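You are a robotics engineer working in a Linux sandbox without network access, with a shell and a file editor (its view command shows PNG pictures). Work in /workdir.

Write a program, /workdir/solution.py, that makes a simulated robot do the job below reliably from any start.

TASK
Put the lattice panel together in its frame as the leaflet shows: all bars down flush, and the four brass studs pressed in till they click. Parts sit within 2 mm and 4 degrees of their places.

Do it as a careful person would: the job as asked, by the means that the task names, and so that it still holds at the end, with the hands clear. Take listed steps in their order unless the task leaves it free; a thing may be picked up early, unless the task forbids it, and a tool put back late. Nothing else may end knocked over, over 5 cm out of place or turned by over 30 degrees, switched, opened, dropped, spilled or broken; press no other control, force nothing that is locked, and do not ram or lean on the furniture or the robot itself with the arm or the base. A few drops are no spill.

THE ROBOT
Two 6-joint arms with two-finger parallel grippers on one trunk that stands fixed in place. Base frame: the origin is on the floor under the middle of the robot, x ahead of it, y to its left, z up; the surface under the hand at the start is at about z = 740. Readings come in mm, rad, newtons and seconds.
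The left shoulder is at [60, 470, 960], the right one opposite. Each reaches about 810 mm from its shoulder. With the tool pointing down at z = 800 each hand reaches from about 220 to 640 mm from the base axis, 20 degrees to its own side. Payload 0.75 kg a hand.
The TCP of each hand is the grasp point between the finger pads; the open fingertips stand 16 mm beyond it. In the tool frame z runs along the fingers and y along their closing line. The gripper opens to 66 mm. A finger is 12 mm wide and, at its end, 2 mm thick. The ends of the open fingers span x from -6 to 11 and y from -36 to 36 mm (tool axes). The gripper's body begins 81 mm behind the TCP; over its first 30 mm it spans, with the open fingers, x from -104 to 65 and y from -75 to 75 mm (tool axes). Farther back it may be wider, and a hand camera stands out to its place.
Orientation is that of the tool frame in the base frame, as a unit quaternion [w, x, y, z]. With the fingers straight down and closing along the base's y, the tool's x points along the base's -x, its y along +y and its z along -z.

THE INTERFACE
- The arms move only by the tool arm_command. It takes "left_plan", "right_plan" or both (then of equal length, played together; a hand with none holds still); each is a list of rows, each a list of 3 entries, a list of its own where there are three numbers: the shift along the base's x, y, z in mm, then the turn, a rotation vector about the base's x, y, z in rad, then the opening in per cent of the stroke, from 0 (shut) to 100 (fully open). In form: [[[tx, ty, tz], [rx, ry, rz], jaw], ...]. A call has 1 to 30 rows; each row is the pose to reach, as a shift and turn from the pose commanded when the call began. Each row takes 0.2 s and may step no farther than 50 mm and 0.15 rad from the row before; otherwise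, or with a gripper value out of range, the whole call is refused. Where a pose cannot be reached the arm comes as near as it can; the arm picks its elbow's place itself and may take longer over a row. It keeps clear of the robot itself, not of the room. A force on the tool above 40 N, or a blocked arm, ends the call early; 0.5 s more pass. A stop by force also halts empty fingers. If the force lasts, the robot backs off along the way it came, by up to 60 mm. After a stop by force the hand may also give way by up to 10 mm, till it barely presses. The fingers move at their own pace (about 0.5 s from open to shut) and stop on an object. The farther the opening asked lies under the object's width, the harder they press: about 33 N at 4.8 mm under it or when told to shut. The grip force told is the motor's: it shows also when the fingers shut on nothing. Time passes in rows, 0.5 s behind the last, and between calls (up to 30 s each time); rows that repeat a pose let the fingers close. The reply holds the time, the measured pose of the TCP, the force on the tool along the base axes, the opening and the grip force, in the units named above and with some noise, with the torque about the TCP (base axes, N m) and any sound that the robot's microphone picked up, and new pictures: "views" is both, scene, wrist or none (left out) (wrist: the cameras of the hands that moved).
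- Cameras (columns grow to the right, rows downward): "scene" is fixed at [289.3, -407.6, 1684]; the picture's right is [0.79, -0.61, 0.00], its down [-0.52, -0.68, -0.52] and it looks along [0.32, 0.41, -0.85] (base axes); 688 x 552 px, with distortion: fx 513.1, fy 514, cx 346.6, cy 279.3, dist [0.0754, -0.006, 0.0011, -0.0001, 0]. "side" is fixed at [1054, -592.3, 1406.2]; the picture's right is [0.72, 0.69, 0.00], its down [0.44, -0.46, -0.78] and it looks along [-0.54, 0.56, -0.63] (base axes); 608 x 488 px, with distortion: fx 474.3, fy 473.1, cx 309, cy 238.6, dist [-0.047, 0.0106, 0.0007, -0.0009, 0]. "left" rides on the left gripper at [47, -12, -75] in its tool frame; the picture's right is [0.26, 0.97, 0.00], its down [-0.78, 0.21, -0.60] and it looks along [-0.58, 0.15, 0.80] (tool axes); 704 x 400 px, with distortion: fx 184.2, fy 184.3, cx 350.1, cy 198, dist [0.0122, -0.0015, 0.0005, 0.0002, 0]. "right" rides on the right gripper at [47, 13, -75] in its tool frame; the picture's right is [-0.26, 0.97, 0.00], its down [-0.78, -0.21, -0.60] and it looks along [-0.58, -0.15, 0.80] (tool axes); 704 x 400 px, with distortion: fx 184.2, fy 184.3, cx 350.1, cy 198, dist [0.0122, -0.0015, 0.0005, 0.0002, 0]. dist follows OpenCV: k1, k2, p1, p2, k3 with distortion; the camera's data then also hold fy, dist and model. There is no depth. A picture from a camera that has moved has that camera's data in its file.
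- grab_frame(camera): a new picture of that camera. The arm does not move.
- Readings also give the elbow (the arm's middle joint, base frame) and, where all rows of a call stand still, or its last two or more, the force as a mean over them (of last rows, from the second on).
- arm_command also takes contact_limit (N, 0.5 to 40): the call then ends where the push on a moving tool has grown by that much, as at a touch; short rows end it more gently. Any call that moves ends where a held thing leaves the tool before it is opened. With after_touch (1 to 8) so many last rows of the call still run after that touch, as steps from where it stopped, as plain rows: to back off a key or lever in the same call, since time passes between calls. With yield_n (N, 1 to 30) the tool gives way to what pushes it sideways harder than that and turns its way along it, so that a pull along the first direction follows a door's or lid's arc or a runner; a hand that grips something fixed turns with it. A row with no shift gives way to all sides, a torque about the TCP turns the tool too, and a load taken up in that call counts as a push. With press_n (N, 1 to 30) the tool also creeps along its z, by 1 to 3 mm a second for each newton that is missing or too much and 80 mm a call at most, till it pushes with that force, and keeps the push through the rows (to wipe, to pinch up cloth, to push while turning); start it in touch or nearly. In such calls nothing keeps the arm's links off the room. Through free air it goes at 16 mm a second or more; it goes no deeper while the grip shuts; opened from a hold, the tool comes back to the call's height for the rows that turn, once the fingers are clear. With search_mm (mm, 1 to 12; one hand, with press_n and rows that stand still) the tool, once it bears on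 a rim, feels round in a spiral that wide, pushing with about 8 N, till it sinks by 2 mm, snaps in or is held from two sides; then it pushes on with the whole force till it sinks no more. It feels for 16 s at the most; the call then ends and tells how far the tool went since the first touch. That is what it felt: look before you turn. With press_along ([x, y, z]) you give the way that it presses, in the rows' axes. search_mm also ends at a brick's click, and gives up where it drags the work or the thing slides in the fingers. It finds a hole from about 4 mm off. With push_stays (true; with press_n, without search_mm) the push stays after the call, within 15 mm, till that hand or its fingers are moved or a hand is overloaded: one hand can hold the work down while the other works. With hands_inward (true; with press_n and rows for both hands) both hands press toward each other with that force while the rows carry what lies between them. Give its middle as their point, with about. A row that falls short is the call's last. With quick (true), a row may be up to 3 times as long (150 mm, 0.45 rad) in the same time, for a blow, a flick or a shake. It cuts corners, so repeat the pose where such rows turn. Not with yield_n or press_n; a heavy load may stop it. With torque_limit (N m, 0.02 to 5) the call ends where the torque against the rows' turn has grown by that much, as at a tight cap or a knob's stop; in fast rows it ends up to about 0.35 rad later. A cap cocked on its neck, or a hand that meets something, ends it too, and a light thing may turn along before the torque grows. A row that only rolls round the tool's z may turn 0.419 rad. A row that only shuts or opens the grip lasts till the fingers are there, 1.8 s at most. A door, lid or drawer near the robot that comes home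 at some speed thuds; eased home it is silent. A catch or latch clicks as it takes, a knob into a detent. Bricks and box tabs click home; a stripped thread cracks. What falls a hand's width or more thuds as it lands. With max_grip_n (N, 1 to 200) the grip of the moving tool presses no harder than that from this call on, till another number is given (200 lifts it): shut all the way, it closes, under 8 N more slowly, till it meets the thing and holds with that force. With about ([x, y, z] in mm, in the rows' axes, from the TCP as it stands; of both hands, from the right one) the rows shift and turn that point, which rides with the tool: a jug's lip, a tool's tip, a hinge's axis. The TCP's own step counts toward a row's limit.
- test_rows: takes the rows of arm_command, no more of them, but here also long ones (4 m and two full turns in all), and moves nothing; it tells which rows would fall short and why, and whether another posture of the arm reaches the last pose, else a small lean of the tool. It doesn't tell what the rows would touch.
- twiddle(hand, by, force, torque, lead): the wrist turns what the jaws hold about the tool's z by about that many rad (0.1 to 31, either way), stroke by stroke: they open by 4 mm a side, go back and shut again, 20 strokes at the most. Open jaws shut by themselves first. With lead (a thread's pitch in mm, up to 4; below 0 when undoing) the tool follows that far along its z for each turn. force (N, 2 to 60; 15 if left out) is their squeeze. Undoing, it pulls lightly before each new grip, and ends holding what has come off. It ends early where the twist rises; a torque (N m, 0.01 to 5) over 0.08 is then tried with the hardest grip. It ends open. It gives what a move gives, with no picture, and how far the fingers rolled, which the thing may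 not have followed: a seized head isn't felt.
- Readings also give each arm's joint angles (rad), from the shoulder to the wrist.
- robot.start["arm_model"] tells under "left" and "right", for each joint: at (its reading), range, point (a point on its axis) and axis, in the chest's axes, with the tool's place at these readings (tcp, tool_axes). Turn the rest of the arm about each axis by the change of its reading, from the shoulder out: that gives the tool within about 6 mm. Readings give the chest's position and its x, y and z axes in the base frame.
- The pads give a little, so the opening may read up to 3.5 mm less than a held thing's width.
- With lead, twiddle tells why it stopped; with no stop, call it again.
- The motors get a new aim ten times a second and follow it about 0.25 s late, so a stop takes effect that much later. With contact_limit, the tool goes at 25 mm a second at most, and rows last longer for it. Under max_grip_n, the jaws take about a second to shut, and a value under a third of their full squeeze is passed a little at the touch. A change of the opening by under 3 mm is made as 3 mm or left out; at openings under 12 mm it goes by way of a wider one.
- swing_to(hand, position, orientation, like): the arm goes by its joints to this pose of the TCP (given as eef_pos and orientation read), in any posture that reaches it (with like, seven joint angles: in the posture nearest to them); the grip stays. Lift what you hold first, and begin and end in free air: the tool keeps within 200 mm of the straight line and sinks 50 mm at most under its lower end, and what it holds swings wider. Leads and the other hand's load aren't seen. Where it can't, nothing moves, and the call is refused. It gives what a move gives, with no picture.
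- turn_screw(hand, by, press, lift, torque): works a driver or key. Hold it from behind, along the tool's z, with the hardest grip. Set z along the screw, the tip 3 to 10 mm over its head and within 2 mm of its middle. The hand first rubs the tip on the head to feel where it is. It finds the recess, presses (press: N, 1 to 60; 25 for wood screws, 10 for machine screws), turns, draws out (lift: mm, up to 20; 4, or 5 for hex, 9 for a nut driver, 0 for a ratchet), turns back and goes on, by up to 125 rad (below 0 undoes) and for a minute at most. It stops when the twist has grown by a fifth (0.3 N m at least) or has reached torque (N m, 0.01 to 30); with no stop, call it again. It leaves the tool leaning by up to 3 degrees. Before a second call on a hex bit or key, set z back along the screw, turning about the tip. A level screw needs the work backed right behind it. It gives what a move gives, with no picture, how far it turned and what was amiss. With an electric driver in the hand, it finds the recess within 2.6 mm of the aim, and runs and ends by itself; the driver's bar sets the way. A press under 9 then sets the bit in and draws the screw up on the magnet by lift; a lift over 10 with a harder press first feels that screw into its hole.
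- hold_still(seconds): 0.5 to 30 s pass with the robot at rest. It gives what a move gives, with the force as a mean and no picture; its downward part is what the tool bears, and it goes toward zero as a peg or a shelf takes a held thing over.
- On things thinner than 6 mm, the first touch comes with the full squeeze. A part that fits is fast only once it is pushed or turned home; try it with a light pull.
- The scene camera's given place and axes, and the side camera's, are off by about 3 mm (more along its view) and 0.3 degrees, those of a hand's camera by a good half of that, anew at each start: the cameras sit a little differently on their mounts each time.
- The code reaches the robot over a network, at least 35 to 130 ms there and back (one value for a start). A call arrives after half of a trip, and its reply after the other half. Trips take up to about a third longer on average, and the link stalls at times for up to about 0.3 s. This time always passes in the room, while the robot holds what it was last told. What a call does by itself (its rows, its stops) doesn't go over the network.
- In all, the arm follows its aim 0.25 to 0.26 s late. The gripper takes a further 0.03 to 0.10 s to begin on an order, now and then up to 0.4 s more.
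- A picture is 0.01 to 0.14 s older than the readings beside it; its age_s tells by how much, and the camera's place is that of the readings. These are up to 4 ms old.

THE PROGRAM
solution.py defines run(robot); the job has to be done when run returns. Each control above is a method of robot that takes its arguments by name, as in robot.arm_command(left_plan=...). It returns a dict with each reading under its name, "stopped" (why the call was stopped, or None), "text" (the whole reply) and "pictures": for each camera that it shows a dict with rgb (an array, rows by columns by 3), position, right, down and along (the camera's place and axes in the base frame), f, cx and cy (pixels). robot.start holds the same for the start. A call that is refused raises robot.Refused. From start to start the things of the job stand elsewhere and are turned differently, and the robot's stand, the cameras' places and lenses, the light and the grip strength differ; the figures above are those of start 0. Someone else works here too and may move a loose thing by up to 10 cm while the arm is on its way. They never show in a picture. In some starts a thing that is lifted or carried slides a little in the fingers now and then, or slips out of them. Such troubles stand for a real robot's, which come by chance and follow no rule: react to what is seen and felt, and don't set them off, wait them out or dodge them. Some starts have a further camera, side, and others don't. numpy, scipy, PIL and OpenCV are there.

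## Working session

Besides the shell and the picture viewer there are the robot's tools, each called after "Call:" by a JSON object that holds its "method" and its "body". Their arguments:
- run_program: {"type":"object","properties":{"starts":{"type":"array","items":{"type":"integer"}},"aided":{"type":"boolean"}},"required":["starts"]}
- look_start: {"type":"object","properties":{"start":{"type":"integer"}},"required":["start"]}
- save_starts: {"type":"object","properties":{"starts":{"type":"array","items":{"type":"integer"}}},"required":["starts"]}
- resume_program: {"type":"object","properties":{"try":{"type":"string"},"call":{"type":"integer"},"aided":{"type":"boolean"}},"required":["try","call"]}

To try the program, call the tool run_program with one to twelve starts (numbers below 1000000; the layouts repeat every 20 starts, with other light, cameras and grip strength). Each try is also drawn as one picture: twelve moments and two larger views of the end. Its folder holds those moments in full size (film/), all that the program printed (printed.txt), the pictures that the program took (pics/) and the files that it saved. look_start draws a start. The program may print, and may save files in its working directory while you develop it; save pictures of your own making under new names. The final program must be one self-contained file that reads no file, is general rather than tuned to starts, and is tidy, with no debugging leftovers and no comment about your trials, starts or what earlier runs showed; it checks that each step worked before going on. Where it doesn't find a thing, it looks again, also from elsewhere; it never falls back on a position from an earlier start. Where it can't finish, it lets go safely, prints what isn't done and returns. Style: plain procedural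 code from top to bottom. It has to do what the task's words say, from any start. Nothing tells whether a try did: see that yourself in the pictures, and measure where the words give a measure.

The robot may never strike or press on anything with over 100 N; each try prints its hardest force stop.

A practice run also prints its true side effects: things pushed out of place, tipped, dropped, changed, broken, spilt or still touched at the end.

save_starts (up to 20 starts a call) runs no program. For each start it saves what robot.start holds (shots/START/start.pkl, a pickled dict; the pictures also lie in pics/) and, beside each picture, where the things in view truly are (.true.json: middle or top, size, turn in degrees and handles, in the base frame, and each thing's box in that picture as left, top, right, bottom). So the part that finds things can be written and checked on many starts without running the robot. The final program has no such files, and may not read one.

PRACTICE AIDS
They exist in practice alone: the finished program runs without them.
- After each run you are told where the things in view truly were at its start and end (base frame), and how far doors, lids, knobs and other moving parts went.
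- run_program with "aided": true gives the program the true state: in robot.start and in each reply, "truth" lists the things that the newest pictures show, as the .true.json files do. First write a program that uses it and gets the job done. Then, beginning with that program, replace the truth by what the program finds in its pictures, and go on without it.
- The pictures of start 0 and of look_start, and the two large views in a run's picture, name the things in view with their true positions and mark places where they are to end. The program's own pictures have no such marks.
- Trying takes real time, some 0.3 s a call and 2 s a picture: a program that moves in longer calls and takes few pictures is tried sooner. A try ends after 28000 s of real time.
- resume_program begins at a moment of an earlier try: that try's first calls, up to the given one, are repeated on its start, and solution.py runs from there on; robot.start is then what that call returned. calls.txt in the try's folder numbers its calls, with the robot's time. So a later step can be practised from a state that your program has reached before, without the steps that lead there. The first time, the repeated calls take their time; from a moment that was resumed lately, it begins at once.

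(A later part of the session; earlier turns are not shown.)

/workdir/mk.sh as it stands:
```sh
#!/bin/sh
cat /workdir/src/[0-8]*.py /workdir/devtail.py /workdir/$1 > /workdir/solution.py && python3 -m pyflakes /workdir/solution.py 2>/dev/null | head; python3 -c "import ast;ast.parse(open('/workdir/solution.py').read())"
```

View /workdir/runs/045_start162/film.png

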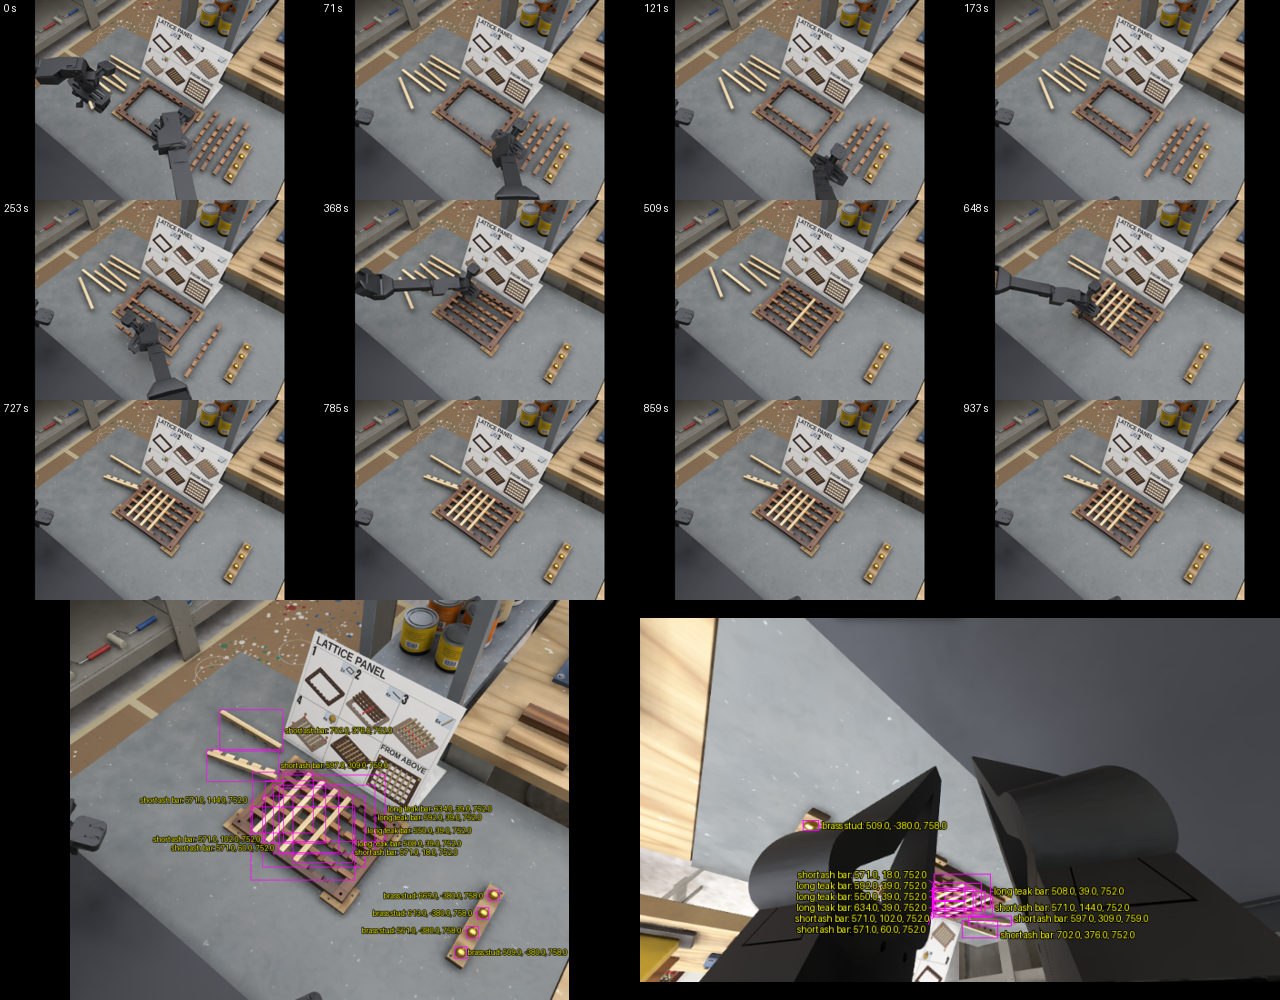

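```bash
cd /workdir && cat exp26x.py && cat devtail.py | head -120 && cat ov.py && cat rs.sh && grep -nE "STOPPED|FORGET|SURVEY|TAKE" runs/045_start162/trace.txt | sed -n 1,60p | cut -c1-220
```

```text
import os
START=int(os.getcwd().split('start')[-1]);DICE=np.random.default_rng(START);ARMED=[];DROPS=[]
P_DROP={'long':.5,'short':.4,'stud':0};MOST=5;ONLY_BARS=True
def tell(robot):
    L=robot.grab_frame(camera='scene').get('truth',[])
    _pickle.dump((L,robot.pics-1),open('truth_%03d.pkl'%robot.n,'wb'))
    for t in L:
        if 'bar' in t['name'] and (t.get('tilt') or abs(t['centre'][2]-752)>1) or 'stud' in t['name'] and t.get('tilt'): tr('  TRUTH',t['name'],t['centre'],'yaw',t['yaw'],'tilt',t['tilt'],t['foot_top_z'])
_carry=carry
def carry(arm,things,part,place):
    key=(part['kind'],sum(t['state']=='home' for t in things))
    if key not in DROPS and len(DROPS)<MOST and DICE.random()<P_DROP[part['kind']]: ARMED.append(min(1,DICE.uniform(.15,1.1)));DROPS.append(key)
    r=_carry(arm,things,part,place);ARMED.clear();return r
_drive2=drive
def drive(arm,path,speed=36.0,**k):
    if ARMED and speed==36:
        share=ARMED.pop();way=sum((rows_between(arm,a,b,36) for a,b in zip([arm['joints']]+path,path)),[]);i=max(1,int(share*len(way)))
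        _drive2(arm,way[:i]);p=tool_pose(arm)@FOCUS['part']['grip']
        send(arm,[j-sag(arm,j) for j in (way[i:i+2] or way[-1:])],arm['gap']+9);grip(arm,0);tr('DROPPED share %.2f at'%share,p[:3,3],'yaw %.0f'%np.degrees(yaw_of(p)));G['tell']=4;return False
    return _drive2(arm,path,speed,**k)
_survey=survey
def survey(arms,things):
    if G.get('tell'): make_way(arms,things);tell(arms[0]['robot']);G['tell']-=1
    _survey(arms,things)
if ONLY_BARS:
    _steps=steps_of
    def steps_of(things): return _steps(things)[:10]
import pickle as _pickle, time as _time
np.set_printoptions(linewidth=220,suppress=True,precision=1)
def tr(*a):
    with open('trace.txt','a') as f: print(*a,file=f)
class Rec:
    def __init__(s,robot): s.r=robot;s.start=robot.start;s.Refused=robot.Refused;s.n=0;s.t=0;s.pics=0
    def __getattr__(s,n):
        def f(**k):
            r=getattr(s.r,n)(**k);s.n+=1;s.pics+=len(r.get('pictures') or {});s.t=r.get('t',s.t)
            if r.get('stopped'): tr('   STOPPED call',s.n,r['stopped'])
            new={k for k in set(r)-set(s.start)-{'text','stopped','taken','pictures','truth','left_mean force','right_mean force'} if 'allow a turn' not in k and not k.startswith('stop')}
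            if new: tr('   KEYS call',s.n,{k:r[k] for k in new})
            import re
            m=re.search(r'[^\n]*(sound|click|thud)[^\n]*',r.get('text',''))
            if m: tr('   SOUND call',s.n,m.group(0)[:200])
            return r
        return f
def truth_things(L):
    out=[]
    for t in L:
        k={'long teak bar':'long','short ash bar':'short','brass stud':'stud','lattice frame':'frame'}.get(t['name'])
        if k:
            c=list(t['centre']); 
            if k=='stud': c[2]+=0
            out.append(dict(kind=k,pose=flat_pose(*c,np.radians(t['yaw'])),tilt=t.get('tilt')))
    return out
def overlay(camera,things,sc=1,gap=3.0):
    im=np.clip(camera['image']*140,0,255)[:,:,::-1].astype(np.uint8).copy()
    im[camera['hidden'],0]=np.minimum(im[camera['hidden'],0],215)+40
    im=cv2.resize(im,None,fx=sc,fy=sc,interpolation=cv2.INTER_CUBIC)
    e=edge_points(camera,things,gap)
    if len(e['owner']):
        px=edge_pixels(camera,things,e)[0]; s,x=edge_profiles(camera,e,px,2)
        ok=((s>.3)&(np.abs(x)<1)).any(1)
        for p,o in zip(px,ok):
            cv2.circle(im,tuple((((p+.5)*sc-.5)*8).round().astype(int).tolist()),6,(0,255,0) if o else (255,0,255),-1,cv2.LINE_AA,3)
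    return im
def rel(A,B):
    d=inverse(B)@A;return 'p %s r %s'%(d[:3,3].round(1),(turn_vector(d[:3,:3])*1000).round(0))
def plain(things): return [{k:v for k,v in t.items() if k!='arm'} for t in things]
FOCUS={}
_look=look
def look(arm,things,*a,**k):
    b=tool_pose(arm);before=_pickle.dumps(dict(arm={k:v for k,v in arm.items() if k not in('robot','reply')},things=plain(things)))
    c=_look(arm,things,*a,**k);d=difference(tool_pose(arm),b);n=arm['robot'].n
    s='  look %d %s m%.2f/%d shift %.1f %.0f'%(n,arm['hand'][0],c['match'],c['seen'],length(d[:3]),length(d[3:])*1000)
    for t in things:
        if t['state']=='held': s+=' held'

    if FOCUS:
        t=FOCUS['part'];P=FOCUS['place'];h=HALF_LENGTH[t['kind']];e=apply(inverse(P)@t['pose'],[[-h,0,0],[h,0,0]])
        s+=' | m%.2f/%d x %.1f y %s z %s'%(t['match'],t['seen'],e[:,0].mean(),e[:,1],e[:,2])
    tr(s,'F',arm['force'])
    _pickle.dump(dict(pic=arm['robot'].pics-1,before=before,pose=c['pose'],things=plain(things),gap=arm['gap'],tool=tool_pose(arm),hand=arm['hand']),open('look_%03d.pkl'%n,'wb'))
    return c
_settle=settle
def settle(arm,goal,place,limits,reach=0.0,**k):
    n=arm['robot'].n;r=_settle(arm,goal,place,limits,reach,**k);ends=apply(place,[[reach,0,0],[-reach,0,0]])
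    miss=(apply(tool_pose(arm)@inverse(goal),ends)-ends)@place[:3,:3]
    tr('  settle',arm['robot'].n-n,r,miss.ravel());return r
def start_things(robot):
    th=truth_things(robot.start['truth'])
    th=[dict(kind='frame',pose=flat_pose(572,40,752,-np.pi/2))]+[t for t in th if t['kind']!='frame']
    for t in th: t['state']='fixed' if t['kind']=='frame' else 'loose'
    return th
def truth_now(robot):
    return truth_things(robot.grab_frame(camera='scene').get('truth',[])+robot.grab_frame(camera='side').get('truth',[]))
def truth_of(robot,part,cam='scene'):
    L=[t for t in truth_things(robot.grab_frame(camera=cam).get('truth',[])) if t['kind']==part['kind']]
    if not L: return None
    t=min(L,key=lambda t:length(t['pose'][:3,3]-part['pose'][:3,3]));tr('  TRUTH',t['pose'][:3,3],'yaw %.0f'%np.degrees(yaw_of(t['pose'])),'tilt',t['tilt']);return t
def desc(h):
    T=h['take'];z=T[:3,2]
    return '%s k=%d lean=%.0f head=%.0f'%('tooth' if h['across'][0] else 'side',round(h['pads'][0]/42),np.degrees(np.arccos(-h['pose'][2,2])),np.degrees(np.arctan2(-h['pose'][1,0],-h['pose'][0,0])))+(' roll=%.0f'%np.degrees(np.arcsin(T[2,1])) if abs(T[2,1])>.01 else '')
DRV=[]
_drive=drive
def drive(arm,path,*a,**k):
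    before=arm['joints'].copy();r=_drive(arm,path,*a,**k)
    DRV.append(dict(h=arm['hand'],before=before,path=np.array(path),after=arm['joints'].copy(),lag=arm['lag'].copy(),ok=r,aim=arm['aim'].copy(),n=arm['robot'].n));return r
def save_all(): _pickle.dump(DRV,open('drv.pkl','wb'))
def tool(p,yaw,lean,roll=0):
    d=np.radians
    return pose_of(p,turn([0,0,d(yaw)])@turn([d(roll),0,0])@turn([0,-d(lean),0])@np.diag([-1.,1,-1]))

_refit=refit
def refit(camera,things,thing,guesses,spread,*a,**k):
    r=_refit(camera,things,thing,guesses,spread,*a,**k)
    if 'pose' not in thing or thing.get('state')=='held': return r
    s='  refit m%.2f/%d'%(r['match'],r['seen'])
    if FOCUS:
        P=FOCUS['place'];h=HALF_LENGTH[r['kind']];e=apply(inverse(P)@r['pose'],[[-h,0,0],[h,0,0]]);s+=' x %.1f y %s z %s'%(e[:,0].mean(),e[:,1],e[:,2])
    tr(s);return r
_move=move
def move(arm,*g,**k):
    r=_move(arm,*g,**k)
    if FOCUS and FOCUS['part']['state']=='held' and 'force' in k:
        t=FOCUS['part'];P=FOCUS['place'];h=HALF_LENGTH[t['kind']];e=apply(inverse(P)@tool_pose(arm)@t['grip'],[[-h,0,0],[h,0,0]]);tr('  moved',r,'x %.1f y %s z %s'%(e[:,0].mean(),e[:,1],e[:,2]))
    elif not r: tr('  MOVE FAILED')
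    return r
_send=send
def send(arm,aims,*a,**k):
    r=_send(arm,aims,*a,**k)
    if PRESS:
        d=difference(tool_pose(arm)@pose_of(UP*TIP),PRESS[0]@pose_of(UP*TIP));tr('    tip',d[:3],'rot',(d[3:]*1e3).round(0),'F',arm['force'])
    return r
PRESS=[]
_press=press
def press(arm,goal,forces,**k):
    PRESS.append(goal);r=_press(arm,goal,forces,**k);PRESS.clear();return r

_check=check_grip
def check_grip(arm,things,part):
    g0=squared(part['grip'],part['hold']);_check(arm,things,part);g=part['grip'];H=part['hold']
    pv=lambda a,b:turn_vector(a[:3,:3]@b[:3,:3].T)[1];d=apply(g,H['pads'])-apply(g0,H['pads'])
    P=FOCUS['place'];h=HALF_LENGTH[part['kind']];e=apply(inverse(P)@part['pose'],[[-h,0,0],[h,0,0]])
    tr('  grip turn %.3f (all %.3f) slide %s x %.1f y %s z %s'%(pv(g,g0),pv(g,inverse(H['pose'])),d,e[:,0].mean(),e[:,1],e[:,2]))
# ov.py run out scale cols crop(x,y,w,h or -) n1 n2 ...   (n with suffix r: raw)
exec(open('/workdir/dev.py').read())
run,out,sc,cols,crop=sys.argv[1:6];sc=float(sc);ims=[]
PIC={9:3,26:5,40:10,33:6}
def load(run,n):
    L=pickle.load(open(f'/workdir/runs/{run}/look_{n:03d}.pkl','rb'))
    calls=[l for l in open(f'/workdir/runs/{run}/calls.txt')]
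    f=sorted((x for x in glob.glob(f'/workdir/runs/{run}/pics/*.png') if not x.split('/')[-1].startswith('000')),key=lambda x:int(x.split('/')[-1].split('_')[0]))[L['pic'] if 'pic' in L else PIC[n]][:-4]
    j=json.load(open(f+'.json'));j['rgb']=cv2.imread(f+'.png')[:,:,::-1]
    c=camera_of(j);c['pose']=L['pose'];hide_fingers(c,L['tool'],L['gap']);return c,L,j
if __name__=='__main__':
  for a in sys.argv[6:]:
    n=int(a.rstrip('r'));c,L,j=load(run,n)
    im=cv2.resize(j['rgb'][:,:,::-1],None,fx=sc,fy=sc,interpolation=cv2.INTER_CUBIC) if a[-1]=='r' else overlay(c,L['things'],sc,2.5)
    if crop!='-':
        x,y,w,h=[int(int(v)*sc) for v in crop.split(',')];im=np.ascontiguousarray(im[y:y+h,x:x+w])
    cv2.putText(im,a,(4,16),0,.55,(0,255,255),1);ims.append(im)
  cols=int(cols)
  while len(ims)%cols:ims.append(ims[0]*0)
  cv2.imwrite(out,np.vstack([np.hstack(ims[i:i+cols]) for i in range(0,len(ims),cols)]))
#!/bin/sh
(cat exp22.py; echo "RESUME=('$1',$2);FILL=${3:-0}"; cat exp28x.py; [ -n "$4" ] && cat $4) > exp28.py; ./mk.sh exp28.py
1:SURVEY call 2 - 5 missing [0, 0, 0] gone  new fr(573,43,-90) ho(585,-379,-0) st(507,-378,-0) st(559,-378,-0) st(611,-379,-0) st(663,-379,-0) sh(439,411,64) sh(668,360,92) sh(567,370,90) sh(706,381,91) sh(526,428,86) sh
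11:TAKE call 20 t 64 long [ 604.4 -185.5  752. ] right k=2 L=25 w=14 head -1 lean 25 roll 0 strain 0.4
34:TAKE call 45 t 113 long [ 549.1 -234.3  752. ] right k=-2 L=40 w=14 head -0 lean 40 roll 0 strain 1.5
39:   STOPPED call 51 stopped in row 4 (right hand): the held thing left the tool; the commanded pose is now the measured one
43:  FORGET lo(548,-235,-1 Z806 PITCH 0 ROLL 0 m0.76)
44:SURVEY call 56 - 58 missing [0, 0, 0] gone  new lo(547,-235,-0)
45:TAKE call 58 t 136 long [ 627.2 -327.3  752. ] right k=2 L=35 w=28 head -92 lean 35 roll 0 strain 0.5
52:TAKE call 73 t 173 long [ 610.6 -270.9  752. ] right k=-2 L=35 w=28 head -90 lean 35 roll 0 strain 0.5
75:TAKE call 97 t 228 long [ 627.7 -326.6  752. ] right k=0 L=15 w=14 head -2 lean 15 roll 0 strain 0.0
88:TAKE call 118 t 264 long [393.5  -5.8 752. ] left k=-1 L=35 w=28 head -0 lean 35 roll 0 strain 0.3
111:TAKE call 142 t 315 long [ 547.9 -233.5  752. ] right k=0 L=15 w=14 head -0 lean 15 roll 0 strain 0.0
124:TAKE call 161 t 348 long [393.3 -55.8 752. ] left k=2 L=35 w=28 head -0 lean 35 roll 0 strain 0.3
147:TAKE call 189 t 401 short [565.9 366.7 752. ] left k=2 L=25 w=14 head -90 lean 25 roll 0 strain 0.4
152:   STOPPED call 202 stopped in row 4 (left hand): the held thing left the tool; the commanded pose is now the measured one
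156:  FORGET sh(568,369,90 Z806 PITCH 0 ROLL -0 m0.72)
157:SURVEY call 206 - 208 missing [0, 0, 0] gone  new sh(565,375,89)
158:TAKE call 208 t 430 short [525.7 424.8 752. ] left k=-2 L=25 w=14 head 86 lean 25 roll 0 strain 0.5
161:  FORGET sh(526,426,86)
163:SURVEY call 210 - 212 missing [0, 0, 0] gone sh(440,409,64) new sh(457,506,64) sh(526,428,86)
164:TAKE call 212 t 451 short [564.6 373.7 752. ] left k=2 L=20 w=14 head -91 lean 20 roll 0 strain 0.4
187:TAKE call 240 t 508 short [609.3 380.2 752. ] left k=2 L=10 w=14 head -97 lean 10 roll 0 strain 0.3
210:TAKE call 270 t 563 short [527.2 425.7 752. ] left k=-2 L=10 w=14 head 86 lean 10 roll 0 strain 0.4
233:TAKE call 294 t 613 short [458.1 502.6 752. ] left k=-2 L=10 w=14 head 64 lean 10 roll 0 strain 0.5
256:TAKE call 323 t 667 short [667.4 358.9 752. ] left k=0 L=15 w=14 head -88 lean 15 roll 15 strain 0.3
263:   STOPPED call 331 stopped in row 5 (left hand): the held thing left the tool; the commanded pose is now the measured one
268:  FORGET sh(583,276,91 Z806 PITCH 1 ROLL -10 m0.76)
269:SURVEY call 336 - 338 missing [0, 0, 0] gone  new sh(606,324,-76 Z747 PITCH 0 ROLL 90 m0.65)
270:TAKE call 338 t 694 short [605.6 323.6 747. ] left k=0 L=60 w=28 head 14 lean 30 roll 0 strain 0.8
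273:  FORGET sh(606,324,-76 Z747 PITCH 0 ROLL 90 m0.40)
275:SURVEY call 340 - 342 missing [0, 0, 0] gone  new sh(606,324,-76 Z747 PITCH 0 ROLL 90 m0.66)
276:TAKE call 342 t 710 short [605.6 323.6 747. ] left k=1 L=60 w=28 head 14 lean 30 roll 0 strain 0.3
279:  FORGET sh(606,324,-76 Z747 PITCH 0 ROLL 90 m0.37)
281:SURVEY call 344 - 346 missing [0, 0, 0] gone  new sh(606,324,-76 Z747 PITCH 0 ROLL 90 m0.64)
282:TAKE call 346 t 727 short [605.5 323.6 747. ] left k=0 L=70 w=28 head -166 lean -20 roll 0 strain 0.6
285:  FORGET sh(606,324,-76 Z747 PITCH 0 ROLL 90 m0.08)
287:SURVEY call 348 - 350 missing [0, 0, 0] gone  new sh(606,323,-76 Z747 PITCH 0 ROLL 90 m0.64)
288:TAKE call 350 t 746 short [605.6 323.4 747. ] left k=1 L=70 w=28 head -166 lean -20 roll 0 strain 0.5
291:  FORGET sh(606,323,-76 Z747 PITCH 0 ROLL 90 m0.19)
293:SURVEY call 352 - 354 missing [0, 0, 0] gone  new sh(606,323,-76 Z747 PITCH 0 ROLL 90 m0.64)
294:TAKE call 354 t 766 short [605.6 323.4 747. ] left k=-1 L=70 w=28 head -166 lean -20 roll 0 strain 0.7
297:  FORGET sh(606,323,-76 Z747 PITCH 0 ROLL 90 m0.12)
299:SURVEY call 356 - 358 missing [0, 0, 0] gone  new sh(606,324,-76 Z747 PITCH 0 ROLL 90 m0.64)
300:TAKE call 358 t 785 short [605.6 323.5 747. ] left k=-1 L=60 w=28 head 14 lean 30 roll 0 strain 1.3
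303:  FORGET sh(606,324,-76 Z747 PITCH 0 ROLL 90 m0.31)
305:SURVEY call 360 - 362 missing [0, 0, 0] gone  new sh(606,324,-76 Z747 PITCH 0 ROLL 90 m0.66)
306:TAKE call 362 t 802 short [605.6 323.5 747. ] left k=0 L=60 w=28 head 14 lean 30 roll 0 strain 0.8
309:  FORGET sh(606,324,-76 Z747 PITCH 0 ROLL 90 m0.39)
311:SURVEY call 364 - 366 missing [0, 0, 0] gone  new sh(606,323,-76 Z747 PITCH 0 ROLL 90 m0.66)
312:TAKE call 366 t 821 short [605.5 323.5 747. ] left k=1 L=60 w=28 head 14 lean 30 roll 0 strain 0.3
315:  FORGET sh(606,323,-76 Z747 PITCH 0 ROLL 90 m0.38)
317:SURVEY call 368 - 370 missing [0, 0, 0] gone  new sh(606,323,-76 Z747 PITCH 0 ROLL 90 m0.66)
318:TAKE call 370 t 840 short [605.6 323.5 747. ] left k=0 L=70 w=28 head -166 lean -20 roll 0 strain 0.6
321:  FORGET sh(606,323,-76 Z747 PITCH 0 ROLL 90 m0.07)
323:SURVEY call 372 - 374 missing [0, 0, 0] gone  new sh(606,324,-76 Z747 PITCH 0 ROLL 90 m0.65)
324:TAKE call 374 t 859 short [605.6 323.5 747. ] left k=2 L=60 w=28 head 14 lean 30 roll 0 strain 0.5
327:  FORGET sh(606,324,-76 Z747 PITCH 0 ROLL 90 m0.37)
329:SURVEY call 376 - 378 missing [0, 0, 0] gone  new sh(606,324,-76 Z747 PITCH 0 ROLL 90 m0.65)
330:TAKE call 378 t 879 short [605.6 323.5 747. ] left k=1 L=70 w=28 head -166 lean -20 roll 0 strain 0.5
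333:  FORGET sh(606,324,-76 Z747 PITCH 0 ROLL 90 m0.07)
335:SURVEY call 380 - 382 missing [0, 0, 0] gone  new sh(606,324,-76 Z747 PITCH 0 ROLL 90 m0.67)
```

```bash
cd /workdir && python3 ov.py 045_start162 /tmp/o.png 1 2 - 352 360 368 380 && echo ok
```

```text
ok
```

View /tmp/o.png

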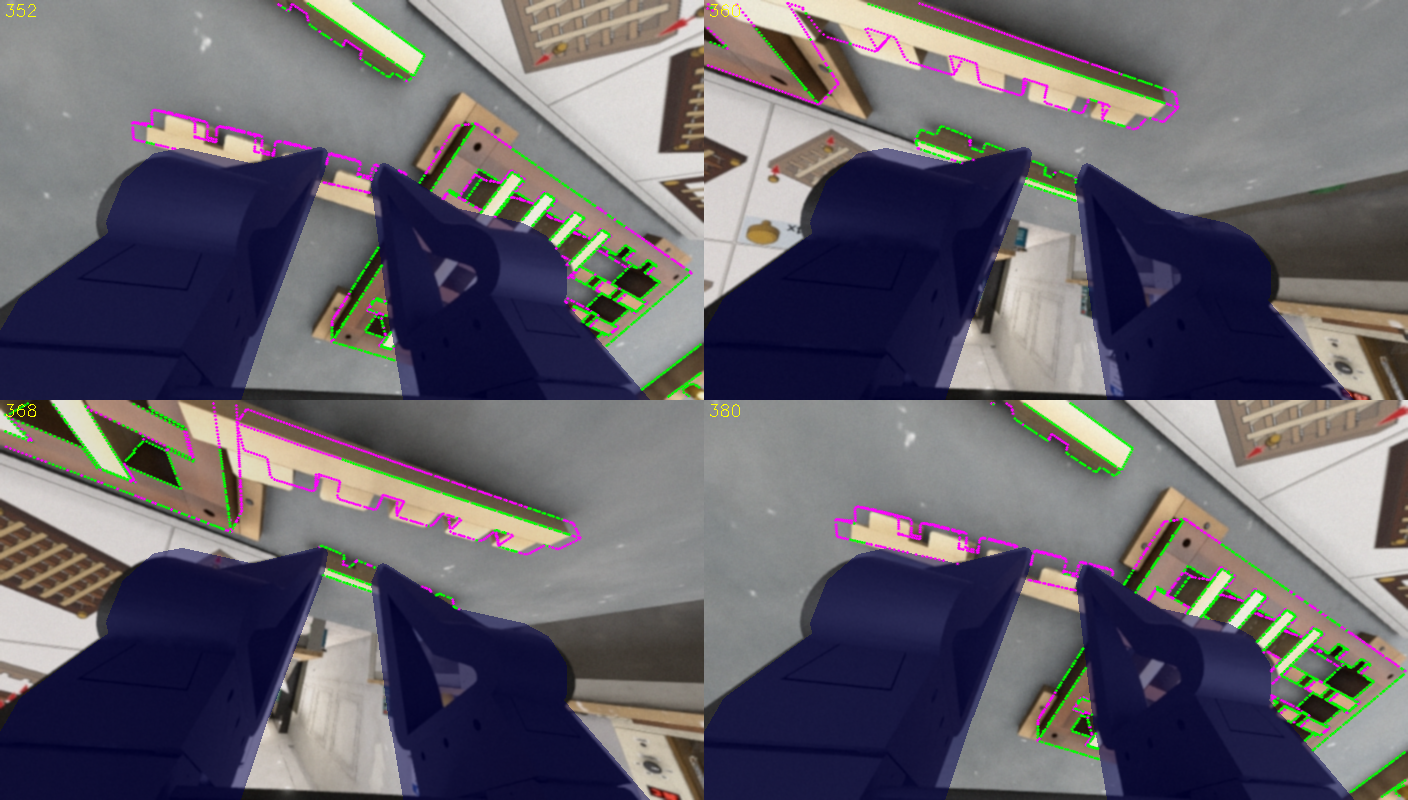

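```bash
cd /workdir && ls runs | sed 's/_start.*//' | uniq -c | tail -30; grep -l DROPPED runs/*/trace.txt | tr '\n' ' '; cat dev.py; nproc
```

```text
      1 016
      1 017
      1 018
      1 019
      1 020
      2 021
      2 022
      1 023
      1 024
      4 025
     12 026
     12 027
      6 028
      1 029
      6 030
     12 031
     12 032
      1 033
      1 034
      1 035
      1 036
      1 037
      1 038
      1 039
      1 040
      1 041
      1 042
      1 043
      1 044
     12 045
runs/025_start2/trace.txt runs/025_start4/trace.txt runs/025_start5/trace.txt runs/025_start7/trace.txt runs/028_start104/trace.txt runs/028_start107/trace.txt runs/028_start111/trace.txt runs/028_start119/trace.txt runs/028_start120/trace.txt runs/028_start122/trace.txt runs/030_start104/trace.txt runs/030_start107/trace.txt runs/030_start111/trace.txt runs/030_start119/trace.txt runs/030_start120/trace.txt runs/030_start124/trace.txt import glob,pickle,json,sys,time
for _f in sorted(glob.glob('/workdir/src/[0-8]*.py')): exec(compile(open(_f).read(),_f,'exec'))
np.set_printoptions(linewidth=200,suppress=True,precision=2)
def truth_things(L):
    out=[]
    for t in L:
        k={'long teak bar':'long','short ash bar':'short','brass stud':'stud','lattice frame':'frame'}.get(t['name'])
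        if k:
            c=list(t['centre']); 
            if k=='stud': pass
            out.append(dict(kind=k,pose=flat_pose(*c,np.radians(t['yaw']))))
    return out
def overlay(camera,things,sc=2,gap=3.0):
    im=np.clip(camera['image']*140,0,255)[:,:,::-1].astype(np.uint8).copy()
    im[camera['hidden']]//=2; im[camera['hidden'],0]+=40
    im=cv2.resize(im,None,fx=sc,fy=sc,interpolation=cv2.INTER_CUBIC)
    e=edge_points(camera,things,gap)
    if len(e['owner']):
        px=edge_pixels(camera,things,e)[0]; s,x=edge_profiles(camera,e,px,2)
        ok=((s>.3)&(np.abs(x)<1)).any(1)
        for p,o in zip(px,ok):
            cv2.circle(im,tuple((((p+.5)*sc-.5)*8).round().astype(int).tolist()),6,(0,255,0) if o else (255,0,255),-1,cv2.LINE_AA,3)
    return im
def all_truth(s):
    th={}
    for f in glob.glob(f'/workdir/shots/{s}/pics/*.true.json'):
        for t in json.load(open(f))['things']: th[(t['name'],tuple(t['centre']))]=t
    th[('lattice frame',(572.,40.,752.))]=dict(name='lattice frame',centre=[572,40,752],yaw=-90)
    return truth_things([th[k] for k in sorted(th)])
def plots(panels,path,cols=2,W=800,H=300):
    C=[(200,0,0),(0,0,220),(0,150,0),(0,0,0),(200,0,200),(0,160,200)];ims=[]
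    for title,series in panels:
        im=np.full((H,W,3),255,np.uint8)
        series=[(np.arange(len(s)),np.asarray(s)) if not isinstance(s,tuple) else (np.asarray(s[0]),np.asarray(s[1])) for s in series]
        X=np.concatenate([s[0] for s in series]);Y=np.concatenate([s[1] for s in series])
        fx=lambda x:50+(x-X.min())/(np.ptp(X)+1e-9)*(W-60); fy=lambda y:H-20-(y-Y.min())/(np.ptp(Y)+1e-9)*(H-40)
        for y in np.linspace(Y.min(),Y.max(),5): cv2.line(im,(50,int(fy(y))),(W,int(fy(y))),(220,)*3);cv2.putText(im,'%.1f'%y,(0,int(fy(y))),0,.4,(0,0,0))
        for x in np.linspace(X.min(),X.max(),5): cv2.putText(im,'%.1f'%x,(int(fx(x))-25,H-4),0,.4,(0,0,0))
        for (x,y),c in zip(series,C*5):
            P=np.c_[fx(x),fy(y)].round().astype(np.int32);cv2.polylines(im,[P],False,c,1,cv2.LINE_AA)
            for p in P:cv2.circle(im,tuple(p.tolist()),2,c,-1)
        cv2.putText(im,title,(60,14),0,.5,(0,0,0));ims.append(im)
    while len(ims)%cols:ims.append(ims[0]*0)
    cv2.imwrite(path,np.vstack([np.hstack(ims[i:i+cols]) for i in range(0,len(ims),cols)]))
2
```

```bash
cd /workdir && for s in runs/028_start* runs/030_start*; do echo "== $s  $(cat $s/printed.txt | tail -1)"; grep -E "DROPPED|TRUTH" $s/trace.txt | awk '!a[$0]++' | cut -c1-150; done
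```

```text
== runs/028_start104  Not done: 1 long bars, 6 short bars and 4 studs are not home.
DROPPED share 0.27 at [ 539.9 -231.4  806.1] yaw -157
  TRUTH long teak bar [517.0, -208.0, 747.0] yaw 19.0 tilt 90 [740.0, 754.0]
DROPPED share 0.87 at [337.  -13.5 899.9] yaw 92
  TRUTH long teak bar [303.0, -26.0, 747.0] yaw -90.0 tilt 90 [740.0, 754.0]
== runs/028_start107  Not done: 1 long bars, 6 short bars and 4 studs are not home.
DROPPED share 0.63 at [400.3 -96.4 902.6] yaw 65
  TRUTH long teak bar [359.0, -96.0, 747.0] yaw 80.0 tilt 90 [740.0, 754.0]
== runs/028_start111  Not done: 1 long bars, 6 short bars and 4 studs are not home.
DROPPED share 0.31 at [ 528.5 -152.8  842.8] yaw -164
  TRUTH long teak bar [533.0, -186.0, 752.0] yaw 6.0 tilt 180 [740.0, 764.0]
DROPPED share 0.91 at [391.2   9.5 828.5] yaw 85
  TRUTH long teak bar [341.0, 16.0, 747.0] yaw 87.0 tilt 90 [740.0, 754.0]
== runs/028_start119  Not done: 2 long bars, 6 short bars and 4 studs are not home.
DROPPED share 0.87 at [566.   26.7 804.6] yaw -90
  TRUTH long teak bar [567.0, 22.0, 765.0] yaw 90.0 tilt 5 [739.0, 791.0]
== runs/028_start120  Not done: 0 long bars, 3 short bars and 4 studs are not home.
DROPPED share 0.39 at [ 427.1 -220.5  911. ] yaw 17
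  TRUTH long teak bar [404.0, -204.0, 747.0] yaw 19.0 tilt 90 [740.0, 754.0]
DROPPED share 1.00 at [582.7  17.4 807.5] yaw 180
DROPPED share 0.60 at [638.8 212.2 820. ] yaw 139
  TRUTH short ash bar [620.0, 248.0, 747.0] yaw 1.0 tilt 90 [740.0, 754.0]
DROPPED share 0.34 at [624.5 249.4 803.6] yaw 88
  TRUTH short ash bar [606.0, 237.0, 770.0] yaw -71.0 tilt 11 [737.0, 803.0]
  TRUTH short ash bar [605.0, 237.0, 770.0] yaw -70.0 tilt 11 [737.0, 802.0]
== runs/028_start122  Done: all bars are flush and the four studs have clicked.
DROPPED share 0.51 at [ 390.2 -161.1  895.7] yaw 39
  TRUTH long teak bar [402.0, -167.0, 768.0] yaw 31.0 tilt 12 [738.0, 797.0]
DROPPED share 0.93 at [420.  -89.6 803.8] yaw -102
  TRUTH long teak bar [404.0, -85.0, 747.0] yaw 85.0 tilt 90 [740.0, 754.0]
DROPPED share 1.00 at [569.2  18.5 803.4] yaw 180
  TRUTH short ash bar [571.0, 21.0, 760.0] yaw 0.0 tilt 36 [746.0, 774.0]
DROPPED share 0.75 at [600.4 149.5 821.3] yaw 157
  TRUTH short ash bar [600.0, 150.0, 776.0] yaw -21.0 tilt 0 [764.0, 788.0]
DROPPED share 0.95 at [415.4  96.4 808.7] yaw 90
  TRUTH short ash bar [410.0, 97.0, 747.0] yaw -94.0 tilt 90 [740.0, 754.0]
== runs/030_start104  Done: all bars are flush and the four studs have clicked.
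DROPPED share 0.27 at [ 539.5 -234.   805.3] yaw -159
  TRUTH long teak bar [516.0, -214.0, 747.0] yaw 17.0 tilt 90 [740.0, 754.0]
  TRUTH long teak bar [516.0, -210.0, 747.0] yaw 19.0 tilt 90 [740.0, 754.0]
DROPPED share 0.87 at [406.5  49.  890. ] yaw 94
  TRUTH long teak bar [366.0, 35.0, 747.0] yaw -87.0 tilt 90 [740.0, 754.0]
DROPPED share 0.66 at [504.3 211.7 806.5] yaw 89
  TRUTH short ash bar [498.0, 200.0, 776.0] yaw -91.0 tilt 0 [764.0, 788.0]
== runs/030_start107  Done: all bars are flush and the four studs have clicked.
DROPPED share 0.63 at [555.4 -36.4 835.1] yaw 57
  TRUTH long teak bar [557.0, -35.0, 768.0] yaw 55.0 tilt 11 [738.0, 798.0]
DROPPED share 0.22 at [ 539.8 -229.6  802.6] yaw 19
  TRUTH long teak bar [503.0, -173.0, 768.0] yaw 37.0 tilt 10 [738.0, 797.0]
DROPPED share 0.93 at [582.4 118.  804.8] yaw 172
  TRUTH short ash bar [586.0, 139.0, 771.0] yaw -10.0 tilt 90 [764.0, 778.0]
DROPPED share 0.36 at [448.7 281.8 807.4] yaw 61
DROPPED share 0.25 at [590.5 307.2 800.8] yaw 90
  TRUTH short ash bar [593.0, 305.0, 758.0] yaw -91.0 tilt 4 [739.0, 777.0]
== runs/030_start111  Not done: 0 long bars, 4 short bars and 4 studs are not home.
DROPPED share 0.31 at [ 540.1 -127.7  800. ] yaw -160
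  TRUTH long teak bar [559.0, -154.0, 763.0] yaw 19.0 tilt 104 [740.0, 787.0]
DROPPED share 0.91 at [401.8 -96.1 806. ] yaw 79
DROPPED share 0.34 at [540.6 -36.9 815.1] yaw 153
  TRUTH short ash bar [546.0, -35.0, 776.0] yaw -29.0 tilt 0 [764.0, 788.0]
DROPPED share 0.83 at [563.5  95.3 806.5] yaw 168
  TRUTH short ash bar [572.0, 121.0, 771.0] yaw -9.0 tilt 90 [764.0, 778.0]
DROPPED share 0.55 at [590.6 196.8 807.3] yaw 136
  TRUTH short ash bar [613.0, 233.0, 764.0] yaw -35.0 tilt 101 [740.0, 789.0]
== runs/030_start119  Not done: 1 long bars, 6 short bars and 4 studs are not home.
DROPPED share 0.87 at [542.3  24.3 803.1] yaw -90
  TRUTH long teak bar [529.0, 20.0, 760.0] yaw 90.0 tilt 90 [740.0, 781.0]
  TRUTH long teak bar [528.0, 21.0, 760.0] yaw 90.0 tilt 90 [740.0, 781.0]
== runs/030_start120  Not done: 0 long bars, 3 short bars and 4 studs are not home.
DROPPED share 0.39 at [ 577.8 -107.8  828.1] yaw 32
  TRUTH long teak bar [569.0, -118.0, 776.0] yaw 34.0 tilt 0 [764.0, 788.0]
DROPPED share 1.00 at [580.6  17.4 806.4] yaw 180
  TRUTH short ash bar [568.0, 7.0, 771.0] yaw -3.0 tilt 90 [764.0, 778.0]
DROPPED share 0.60 at [623.5 206.3 807.5] yaw 138
  TRUTH short ash bar [629.0, 231.0, 764.0] yaw -32.0 tilt 102 [740.0, 789.0]
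DROPPED share 0.34 at [591.7 276.2 804.7] yaw 88
  TRUTH short ash bar [625.0, 226.0, 766.0] yaw -28.0 tilt 95 [740.0, 791.0]
  TRUTH short ash bar [539.0, 274.0, 764.0] yaw -108.0 tilt 98 [742.0, 785.0]
== runs/030_start124  Not done: 0 long bars, 5 short bars and 4 studs are not home.
DROPPED share 0.71 at [614.2 100.2 800.7] yaw 151
  TRUTH short ash bar [614.0, 101.0, 776.0] yaw -26.0 tilt 0 [764.0, 788.0]
  TRUTH short ash bar [571.0, 60.0, 758.0] yaw 0.0 tilt 3 [741.0, 775.0]
DROPPED share 0.46 at [573.2  62.5 806.9] yaw 0
  TRUTH short ash bar [571.0, 56.0, 760.0] yaw 0.0 tilt 42 [746.0, 774.0]
```

```bash
cd /workdir && for s in 030_start111 030_start119 030_start120 030_start124; do echo "== $s"; n=$(grep -n DROPPED runs/$s/trace.txt | tail -1 | cut -d: -f1); tail -n +$n runs/$s/trace.txt | grep -vE "TRUTH|settle|moved|refit" | cut -c1-170 | head -24; done; ls runs/030_start111 | tr '\n' ' '
```

```text
== 030_start111
DROPPED share 0.55 at [590.6 196.8 807.3] yaw 136
  TRAVEL FAILED
  LOWER FAILED call 351 0.0
SET ASIDE
  FORGET sh(591,171,147 Z810 PITCH -0 ROLL 0 m0.85)
SURVEY call 356 - 357 missing [0, 0, 0] gone  new sh(610,243,157)
TAKE call 357 t 691 short [609.6 242.6 752. ] left k=2 L=5 w=14 head -23 lean 5 roll 0 strain 0.0
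  look 359 l m0.63/1452 shift 0.3 1 | m0.06/201 x 0.0 y [-0.  0.] z [0. 0.] F [ 3.5 -1.4  0.1]
  FORGET sh(610,243,157)
  took False 25.0
SURVEY call 361 - 362 missing [0, 0, 0] gone  new sh(609,243,157)
TAKE call 362 t 706 short [609.4 242.9 752. ] left k=2 L=20 w=14 head -23 lean 20 roll 0 strain 0.8
  look 364 l m0.69/1532 shift 0.2 2 | m0.12/195 x 0.0 y [ 0. -0.] z [0. 0.] F [ 0.5 -0.1  0. ]
  FORGET sh(609,243,157)
  took False 25.0
SURVEY call 366 - 367 missing [0, 0, 0] gone  new sh(609,243,157)
TAKE call 367 t 723 short [609.4 243.  752. ] left k=2 L=10 w=14 head -23 lean 10 roll 0 strain 0.0
  look 369 l m0.61/1488 shift 0.2 2 | m0.07/213 x 0.0 y [ 0. -0.] z [0. 0.] F [ 5.4 -1.2 -1.2]
  FORGET sh(609,243,157)
  took False 25.0
SURVEY call 371 - 372 missing [0, 0, 0] gone  new sh(610,243,157)
TAKE call 372 t 739 short [610.  242.6 752. ] left k=2 L=15 w=14 head -23 lean 15 roll 0 strain 0.0
  look 374 l m0.65/1496 shift 0.1 1 | m0.08/190 x 0.0 y [-0.  0.] z [0. 0.] F [ 3.3 -1.  -0.8]
  FORGET sh(610,243,157)
== 030_start119
DROPPED share 0.87 at [542.3  24.3 803.1] yaw -90
  TRAVEL FAILED
  LOWER FAILED call 126 0.0
SET ASIDE
  FORGET lo(593,46,-90 Z815 PITCH 1 ROLL 0 m0.95)
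SURVEY call 131 - 132 missing [1, 0, 0] gone  new 
TAKE call 132 t 267 long [ 606.6 -234.4  752. ] right k=0 L=15 w=14 head -1 lean 15 roll 0 strain 0.0
  look 134 r m0.85/938 shift 0.2 2 | m0.73/350 x 0.0 y [ 0.  -1.1] z [0. 0.] F [-6.7 -2.2  0.1]
  align True shift 0 cross 105/152
  took True 13.3
  TO [391.  -54.7] roll 0 head 90 lean 15 roll 0 False strain 0.1
  look 145 r m0.64/800 shift 0.4 2 held | m0.00/0 x -0.6 y [2.3 1.8] z [36.  34.2] F [-2.4 -2.8 -0.5]
  grip turn -0.000 (all -0.003) slide [-0.4 -0.1  0.5] x -0.8 y [2.7 2. ] z [36.  34.1]
  lowered True call 150
SURVEY call 152 - 153 missing [1, 0, 0] gone  new 
TAKE call 153 t 307 long [391.  -54.7 752. ] left k=2 L=30 w=28 head -0 lean 30 roll 0 strain 0.2
  look 155 l m0.84/1326 shift 0.3 1 | m0.92/464 x -0.2 y [-0.6 -1.3] z [0. 0.] F [-2.1  3.4 -0.6]
  align True shift 0 cross 256/294
  took True 26.3
  TO [591.1  45.2] roll 0 head -0 lean 30 roll 0 True strain 0.1
  look 163 l m0.87/1047 shift 0.2 3 held | m0.00/0 x 1.2 y [1.9 2.4] z [33.9 35.2] F [-5.6  4.4 -1. ]
  grip turn -0.029 (all -0.029) slide [ 0.  -0.2 -0.1] x 0.2 y [1.  2.5] z [34.2 35.2]
  look 171 l m0.82/1032 shift 1.4 2 held | m0.00/0 x -1.6 y [-0.5  0.1] z [0.7 1. ] F [-5.8  4.4  0. ]
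  grip turn 0.007 (all -0.022) slide [-0.2 -0.2 -0.6] x -0.2 y [-0.1  0.2] z [2.6 0.8]
== 030_start120
DROPPED share 0.34 at [591.7 276.2 804.7] yaw 88
  TRAVEL FAILED
  LOWER FAILED call 358 0.0
SET ASIDE
  FORGET sh(554,221,89 Z800 PITCH 0 ROLL -8 m0.80)
SURVEY call 364 - 365 missing [0, 0, 0] gone  new sh(552,275,-108 Z762 PITCH 7 ROLL 90 m0.88) sh(643,238,159 Z747 PITCH 0 ROLL 90 m0.55)
TAKE call 365 t 706 short [643.1 238.2 747. ] left k=1 L=70 w=28 head 69 lean -20 roll 0 strain 2.2
  look 367 l m0.60/1064 shift 0.1 3 | m0.09/178 x 0.0 y [-0.  0.] z [ 0. -0.] F [-2.3  0.4 -0.9]
  FORGET sh(643,238,159 Z747 PITCH 0 ROLL 90 m0.09)
  took False 34.0
SURVEY call 369 - 370 missing [0, 0, 0] gone  new sh(637,226,166 Z764 PITCH 9 ROLL 89 m0.62)
TAKE call 370 t 728 short [636.7 226.  764.2] left k=2 L=60 w=28 head -104 lean 29 roll -9 strain 0.3
  look 372 l m0.61/1187 shift 0.4 1 | m0.09/287 x 0.0 y [ 0. -0.] z [ 0. -0.] F [ 2.9 -0.9  0.1]
  FORGET sh(637,226,166 Z764 PITCH 9 ROLL 89 m0.09)
  took False 34.0
SURVEY call 374 - 375 missing [0, 0, 0] gone  new sh(636,225,167 Z766 PITCH 9 ROLL 89 m0.61)
TAKE call 375 t 745 short [636.4 225.1 765.5] left k=2 L=70 w=28 head 77 lean -19 roll 9 strain 0.2
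  look 377 l m0.60/1208 shift 0.2 1 | m0.09/212 x 0.0 y [ 0. -0.] z [-0.  0.] F [-0.9  1.8 -1.3]
  FORGET sh(636,225,167 Z766 PITCH 9 ROLL 89 m0.09)
  took False 34.0
SURVEY call 379 - 380 missing [0, 0, 0] gone  new sh(637,226,166 Z764 PITCH 9 ROLL 89 m0.62)
TAKE call 380 t 767 short [636.7 225.9 764.3] left k=2 L=60 w=28 head -104 lean 29 roll -9 strain 0.3
  look 382 l m0.61/1156 shift 0.4 2 | m0.11/283 x 0.0 y [-0.  0.] z [ 0. -0.] F [-6.1  1.6 -1.4]
  FORGET sh(637,226,166 Z764 PITCH 9 ROLL 89 m0.11)
== 030_start124
DROPPED share 0.46 at [573.2  62.5 806.9] yaw 0
  TRAVEL FAILED
  LOWER FAILED call 283 0.0
SET ASIDE
  FORGET sh(574,62,0 Z808 PITCH -0 ROLL 0 m0.98)
SURVEY call 288 - 289 missing [0, 0, 0] gone  new sh(575,62,0)
TAKE call 289 t 529 short [574.6  62.2 752. ] left k=-2 L=15 w=14 head 0 lean 15 roll 0 strain 1.3
  look 291 l m0.74/1763 shift 0.2 1 | m0.24/180 x 0.0 y [ 0. -0.] z [0. 0.] F [-3.6  3.8 -1.1]
  FORGET sh(575,62,0)
  took False 25.1
SURVEY call 293 - 294 missing [0, 0, 0] gone  new sh(574,62,0)
TAKE call 294 t 547 short [574.4  62.2 752. ] left k=-2 L=10 w=14 head 0 lean 10 roll 0 strain 0.7
  look 296 l m0.73/1752 shift 0.3 0 | m0.24/185 x 0.0 y [-0.  0.] z [0. 0.] F [-6.7  6.8 -0.8]
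  FORGET sh(574,62,0)
  took False 25.1
SURVEY call 298 - 299 missing [0, 0, 0] gone  new sh(575,62,0)
TAKE call 299 t 565 short [574.6  62.2 752. ] left k=-2 L=20 w=14 head 0 lean 20 roll 0 strain 2.3
  look 301 l m0.75/1739 shift 0.4 1 | m0.24/176 x 0.0 y [-0.  0.] z [0. 0.] F [-4.4  6.4 -0.6]
  FORGET sh(575,62,0)
  took False 25.1
SURVEY call 303 - 304 missing [0, 0, 0] gone  new sh(574,62,0)
TAKE call 304 t 583 short [574.4  62.2 752. ] left k=-2 L=15 w=14 head 0 lean 15 roll 0 strain 1.5
  look 306 l m0.74/1749 shift 0.2 1 | m0.25/181 x 0.0 y [-0.  0.] z [0. 0.] F [-2.3  4.8  0. ]
  FORGET sh(574,62,0)
calls.txt drv.pkl film film.png gaps.pkl look_007.pkl look_009.pkl look_011.pkl look_014.pkl look_016.pkl look_018.pkl look_022.pkl look_042.pkl look_051.pkl look_062.pkl look_075.pkl look_084.pkl look_089.pkl look_094.pkl look_106.pkl look_112.pkl look_117.pkl look_122.pkl look_131.pkl look_140.pkl look_151.pkl look_157.pkl look_162.pkl look_166.pkl look_185.pkl look_196.pkl look_203.pkl look_208.pkl look_213.pkl look_221.pkl look_227.pkl look_240.pkl look_253.pkl look_260.pkl look_265.pkl look_270.pkl look_288.pkl look_301.pkl look_312.pkl look_322.pkl look_330.pkl look_335.pkl look_340.pkl look_359.pkl look_364.pkl look_369.pkl look_374.pkl look_378.pkl look_382.pkl look_386.pkl look_390.pkl look_394.pkl look_398.pkl look_402.pkl look_406.pkl look_410.pkl pics printed.txt solution.py state_002.pkl state_018.pkl state_039.pkl state_059.pkl state_087.pkl state_091.pkl state_115.pkl state_119.pkl state_136.pkl state_160.pkl state_162.pkl state_182.pkl state_206.pkl state_210.pkl state_237.pkl state_263.pkl state_267.pkl state_285.pkl state_309.pkl state_333.pkl state_337.pkl state_356.pkl state_361.pkl state_366.pkl state_371.pkl state_374.pkl state_378.pkl state_382.pkl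 state_386.pkl state_390.pkl state_394.pkl state_398.pkl state_402.pkl state_406.pkl trace.txt truth_039.pkl truth_059.pkl truth_091.pkl truth_119.pkl truth_182.pkl truth_210.pkl truth_237.pkl truth_267.pkl truth_285.pkl truth_309.pkl truth_337.pkl truth_356.pkl truth_361.pkl truth_366.pkl truth_371.pkl 
```

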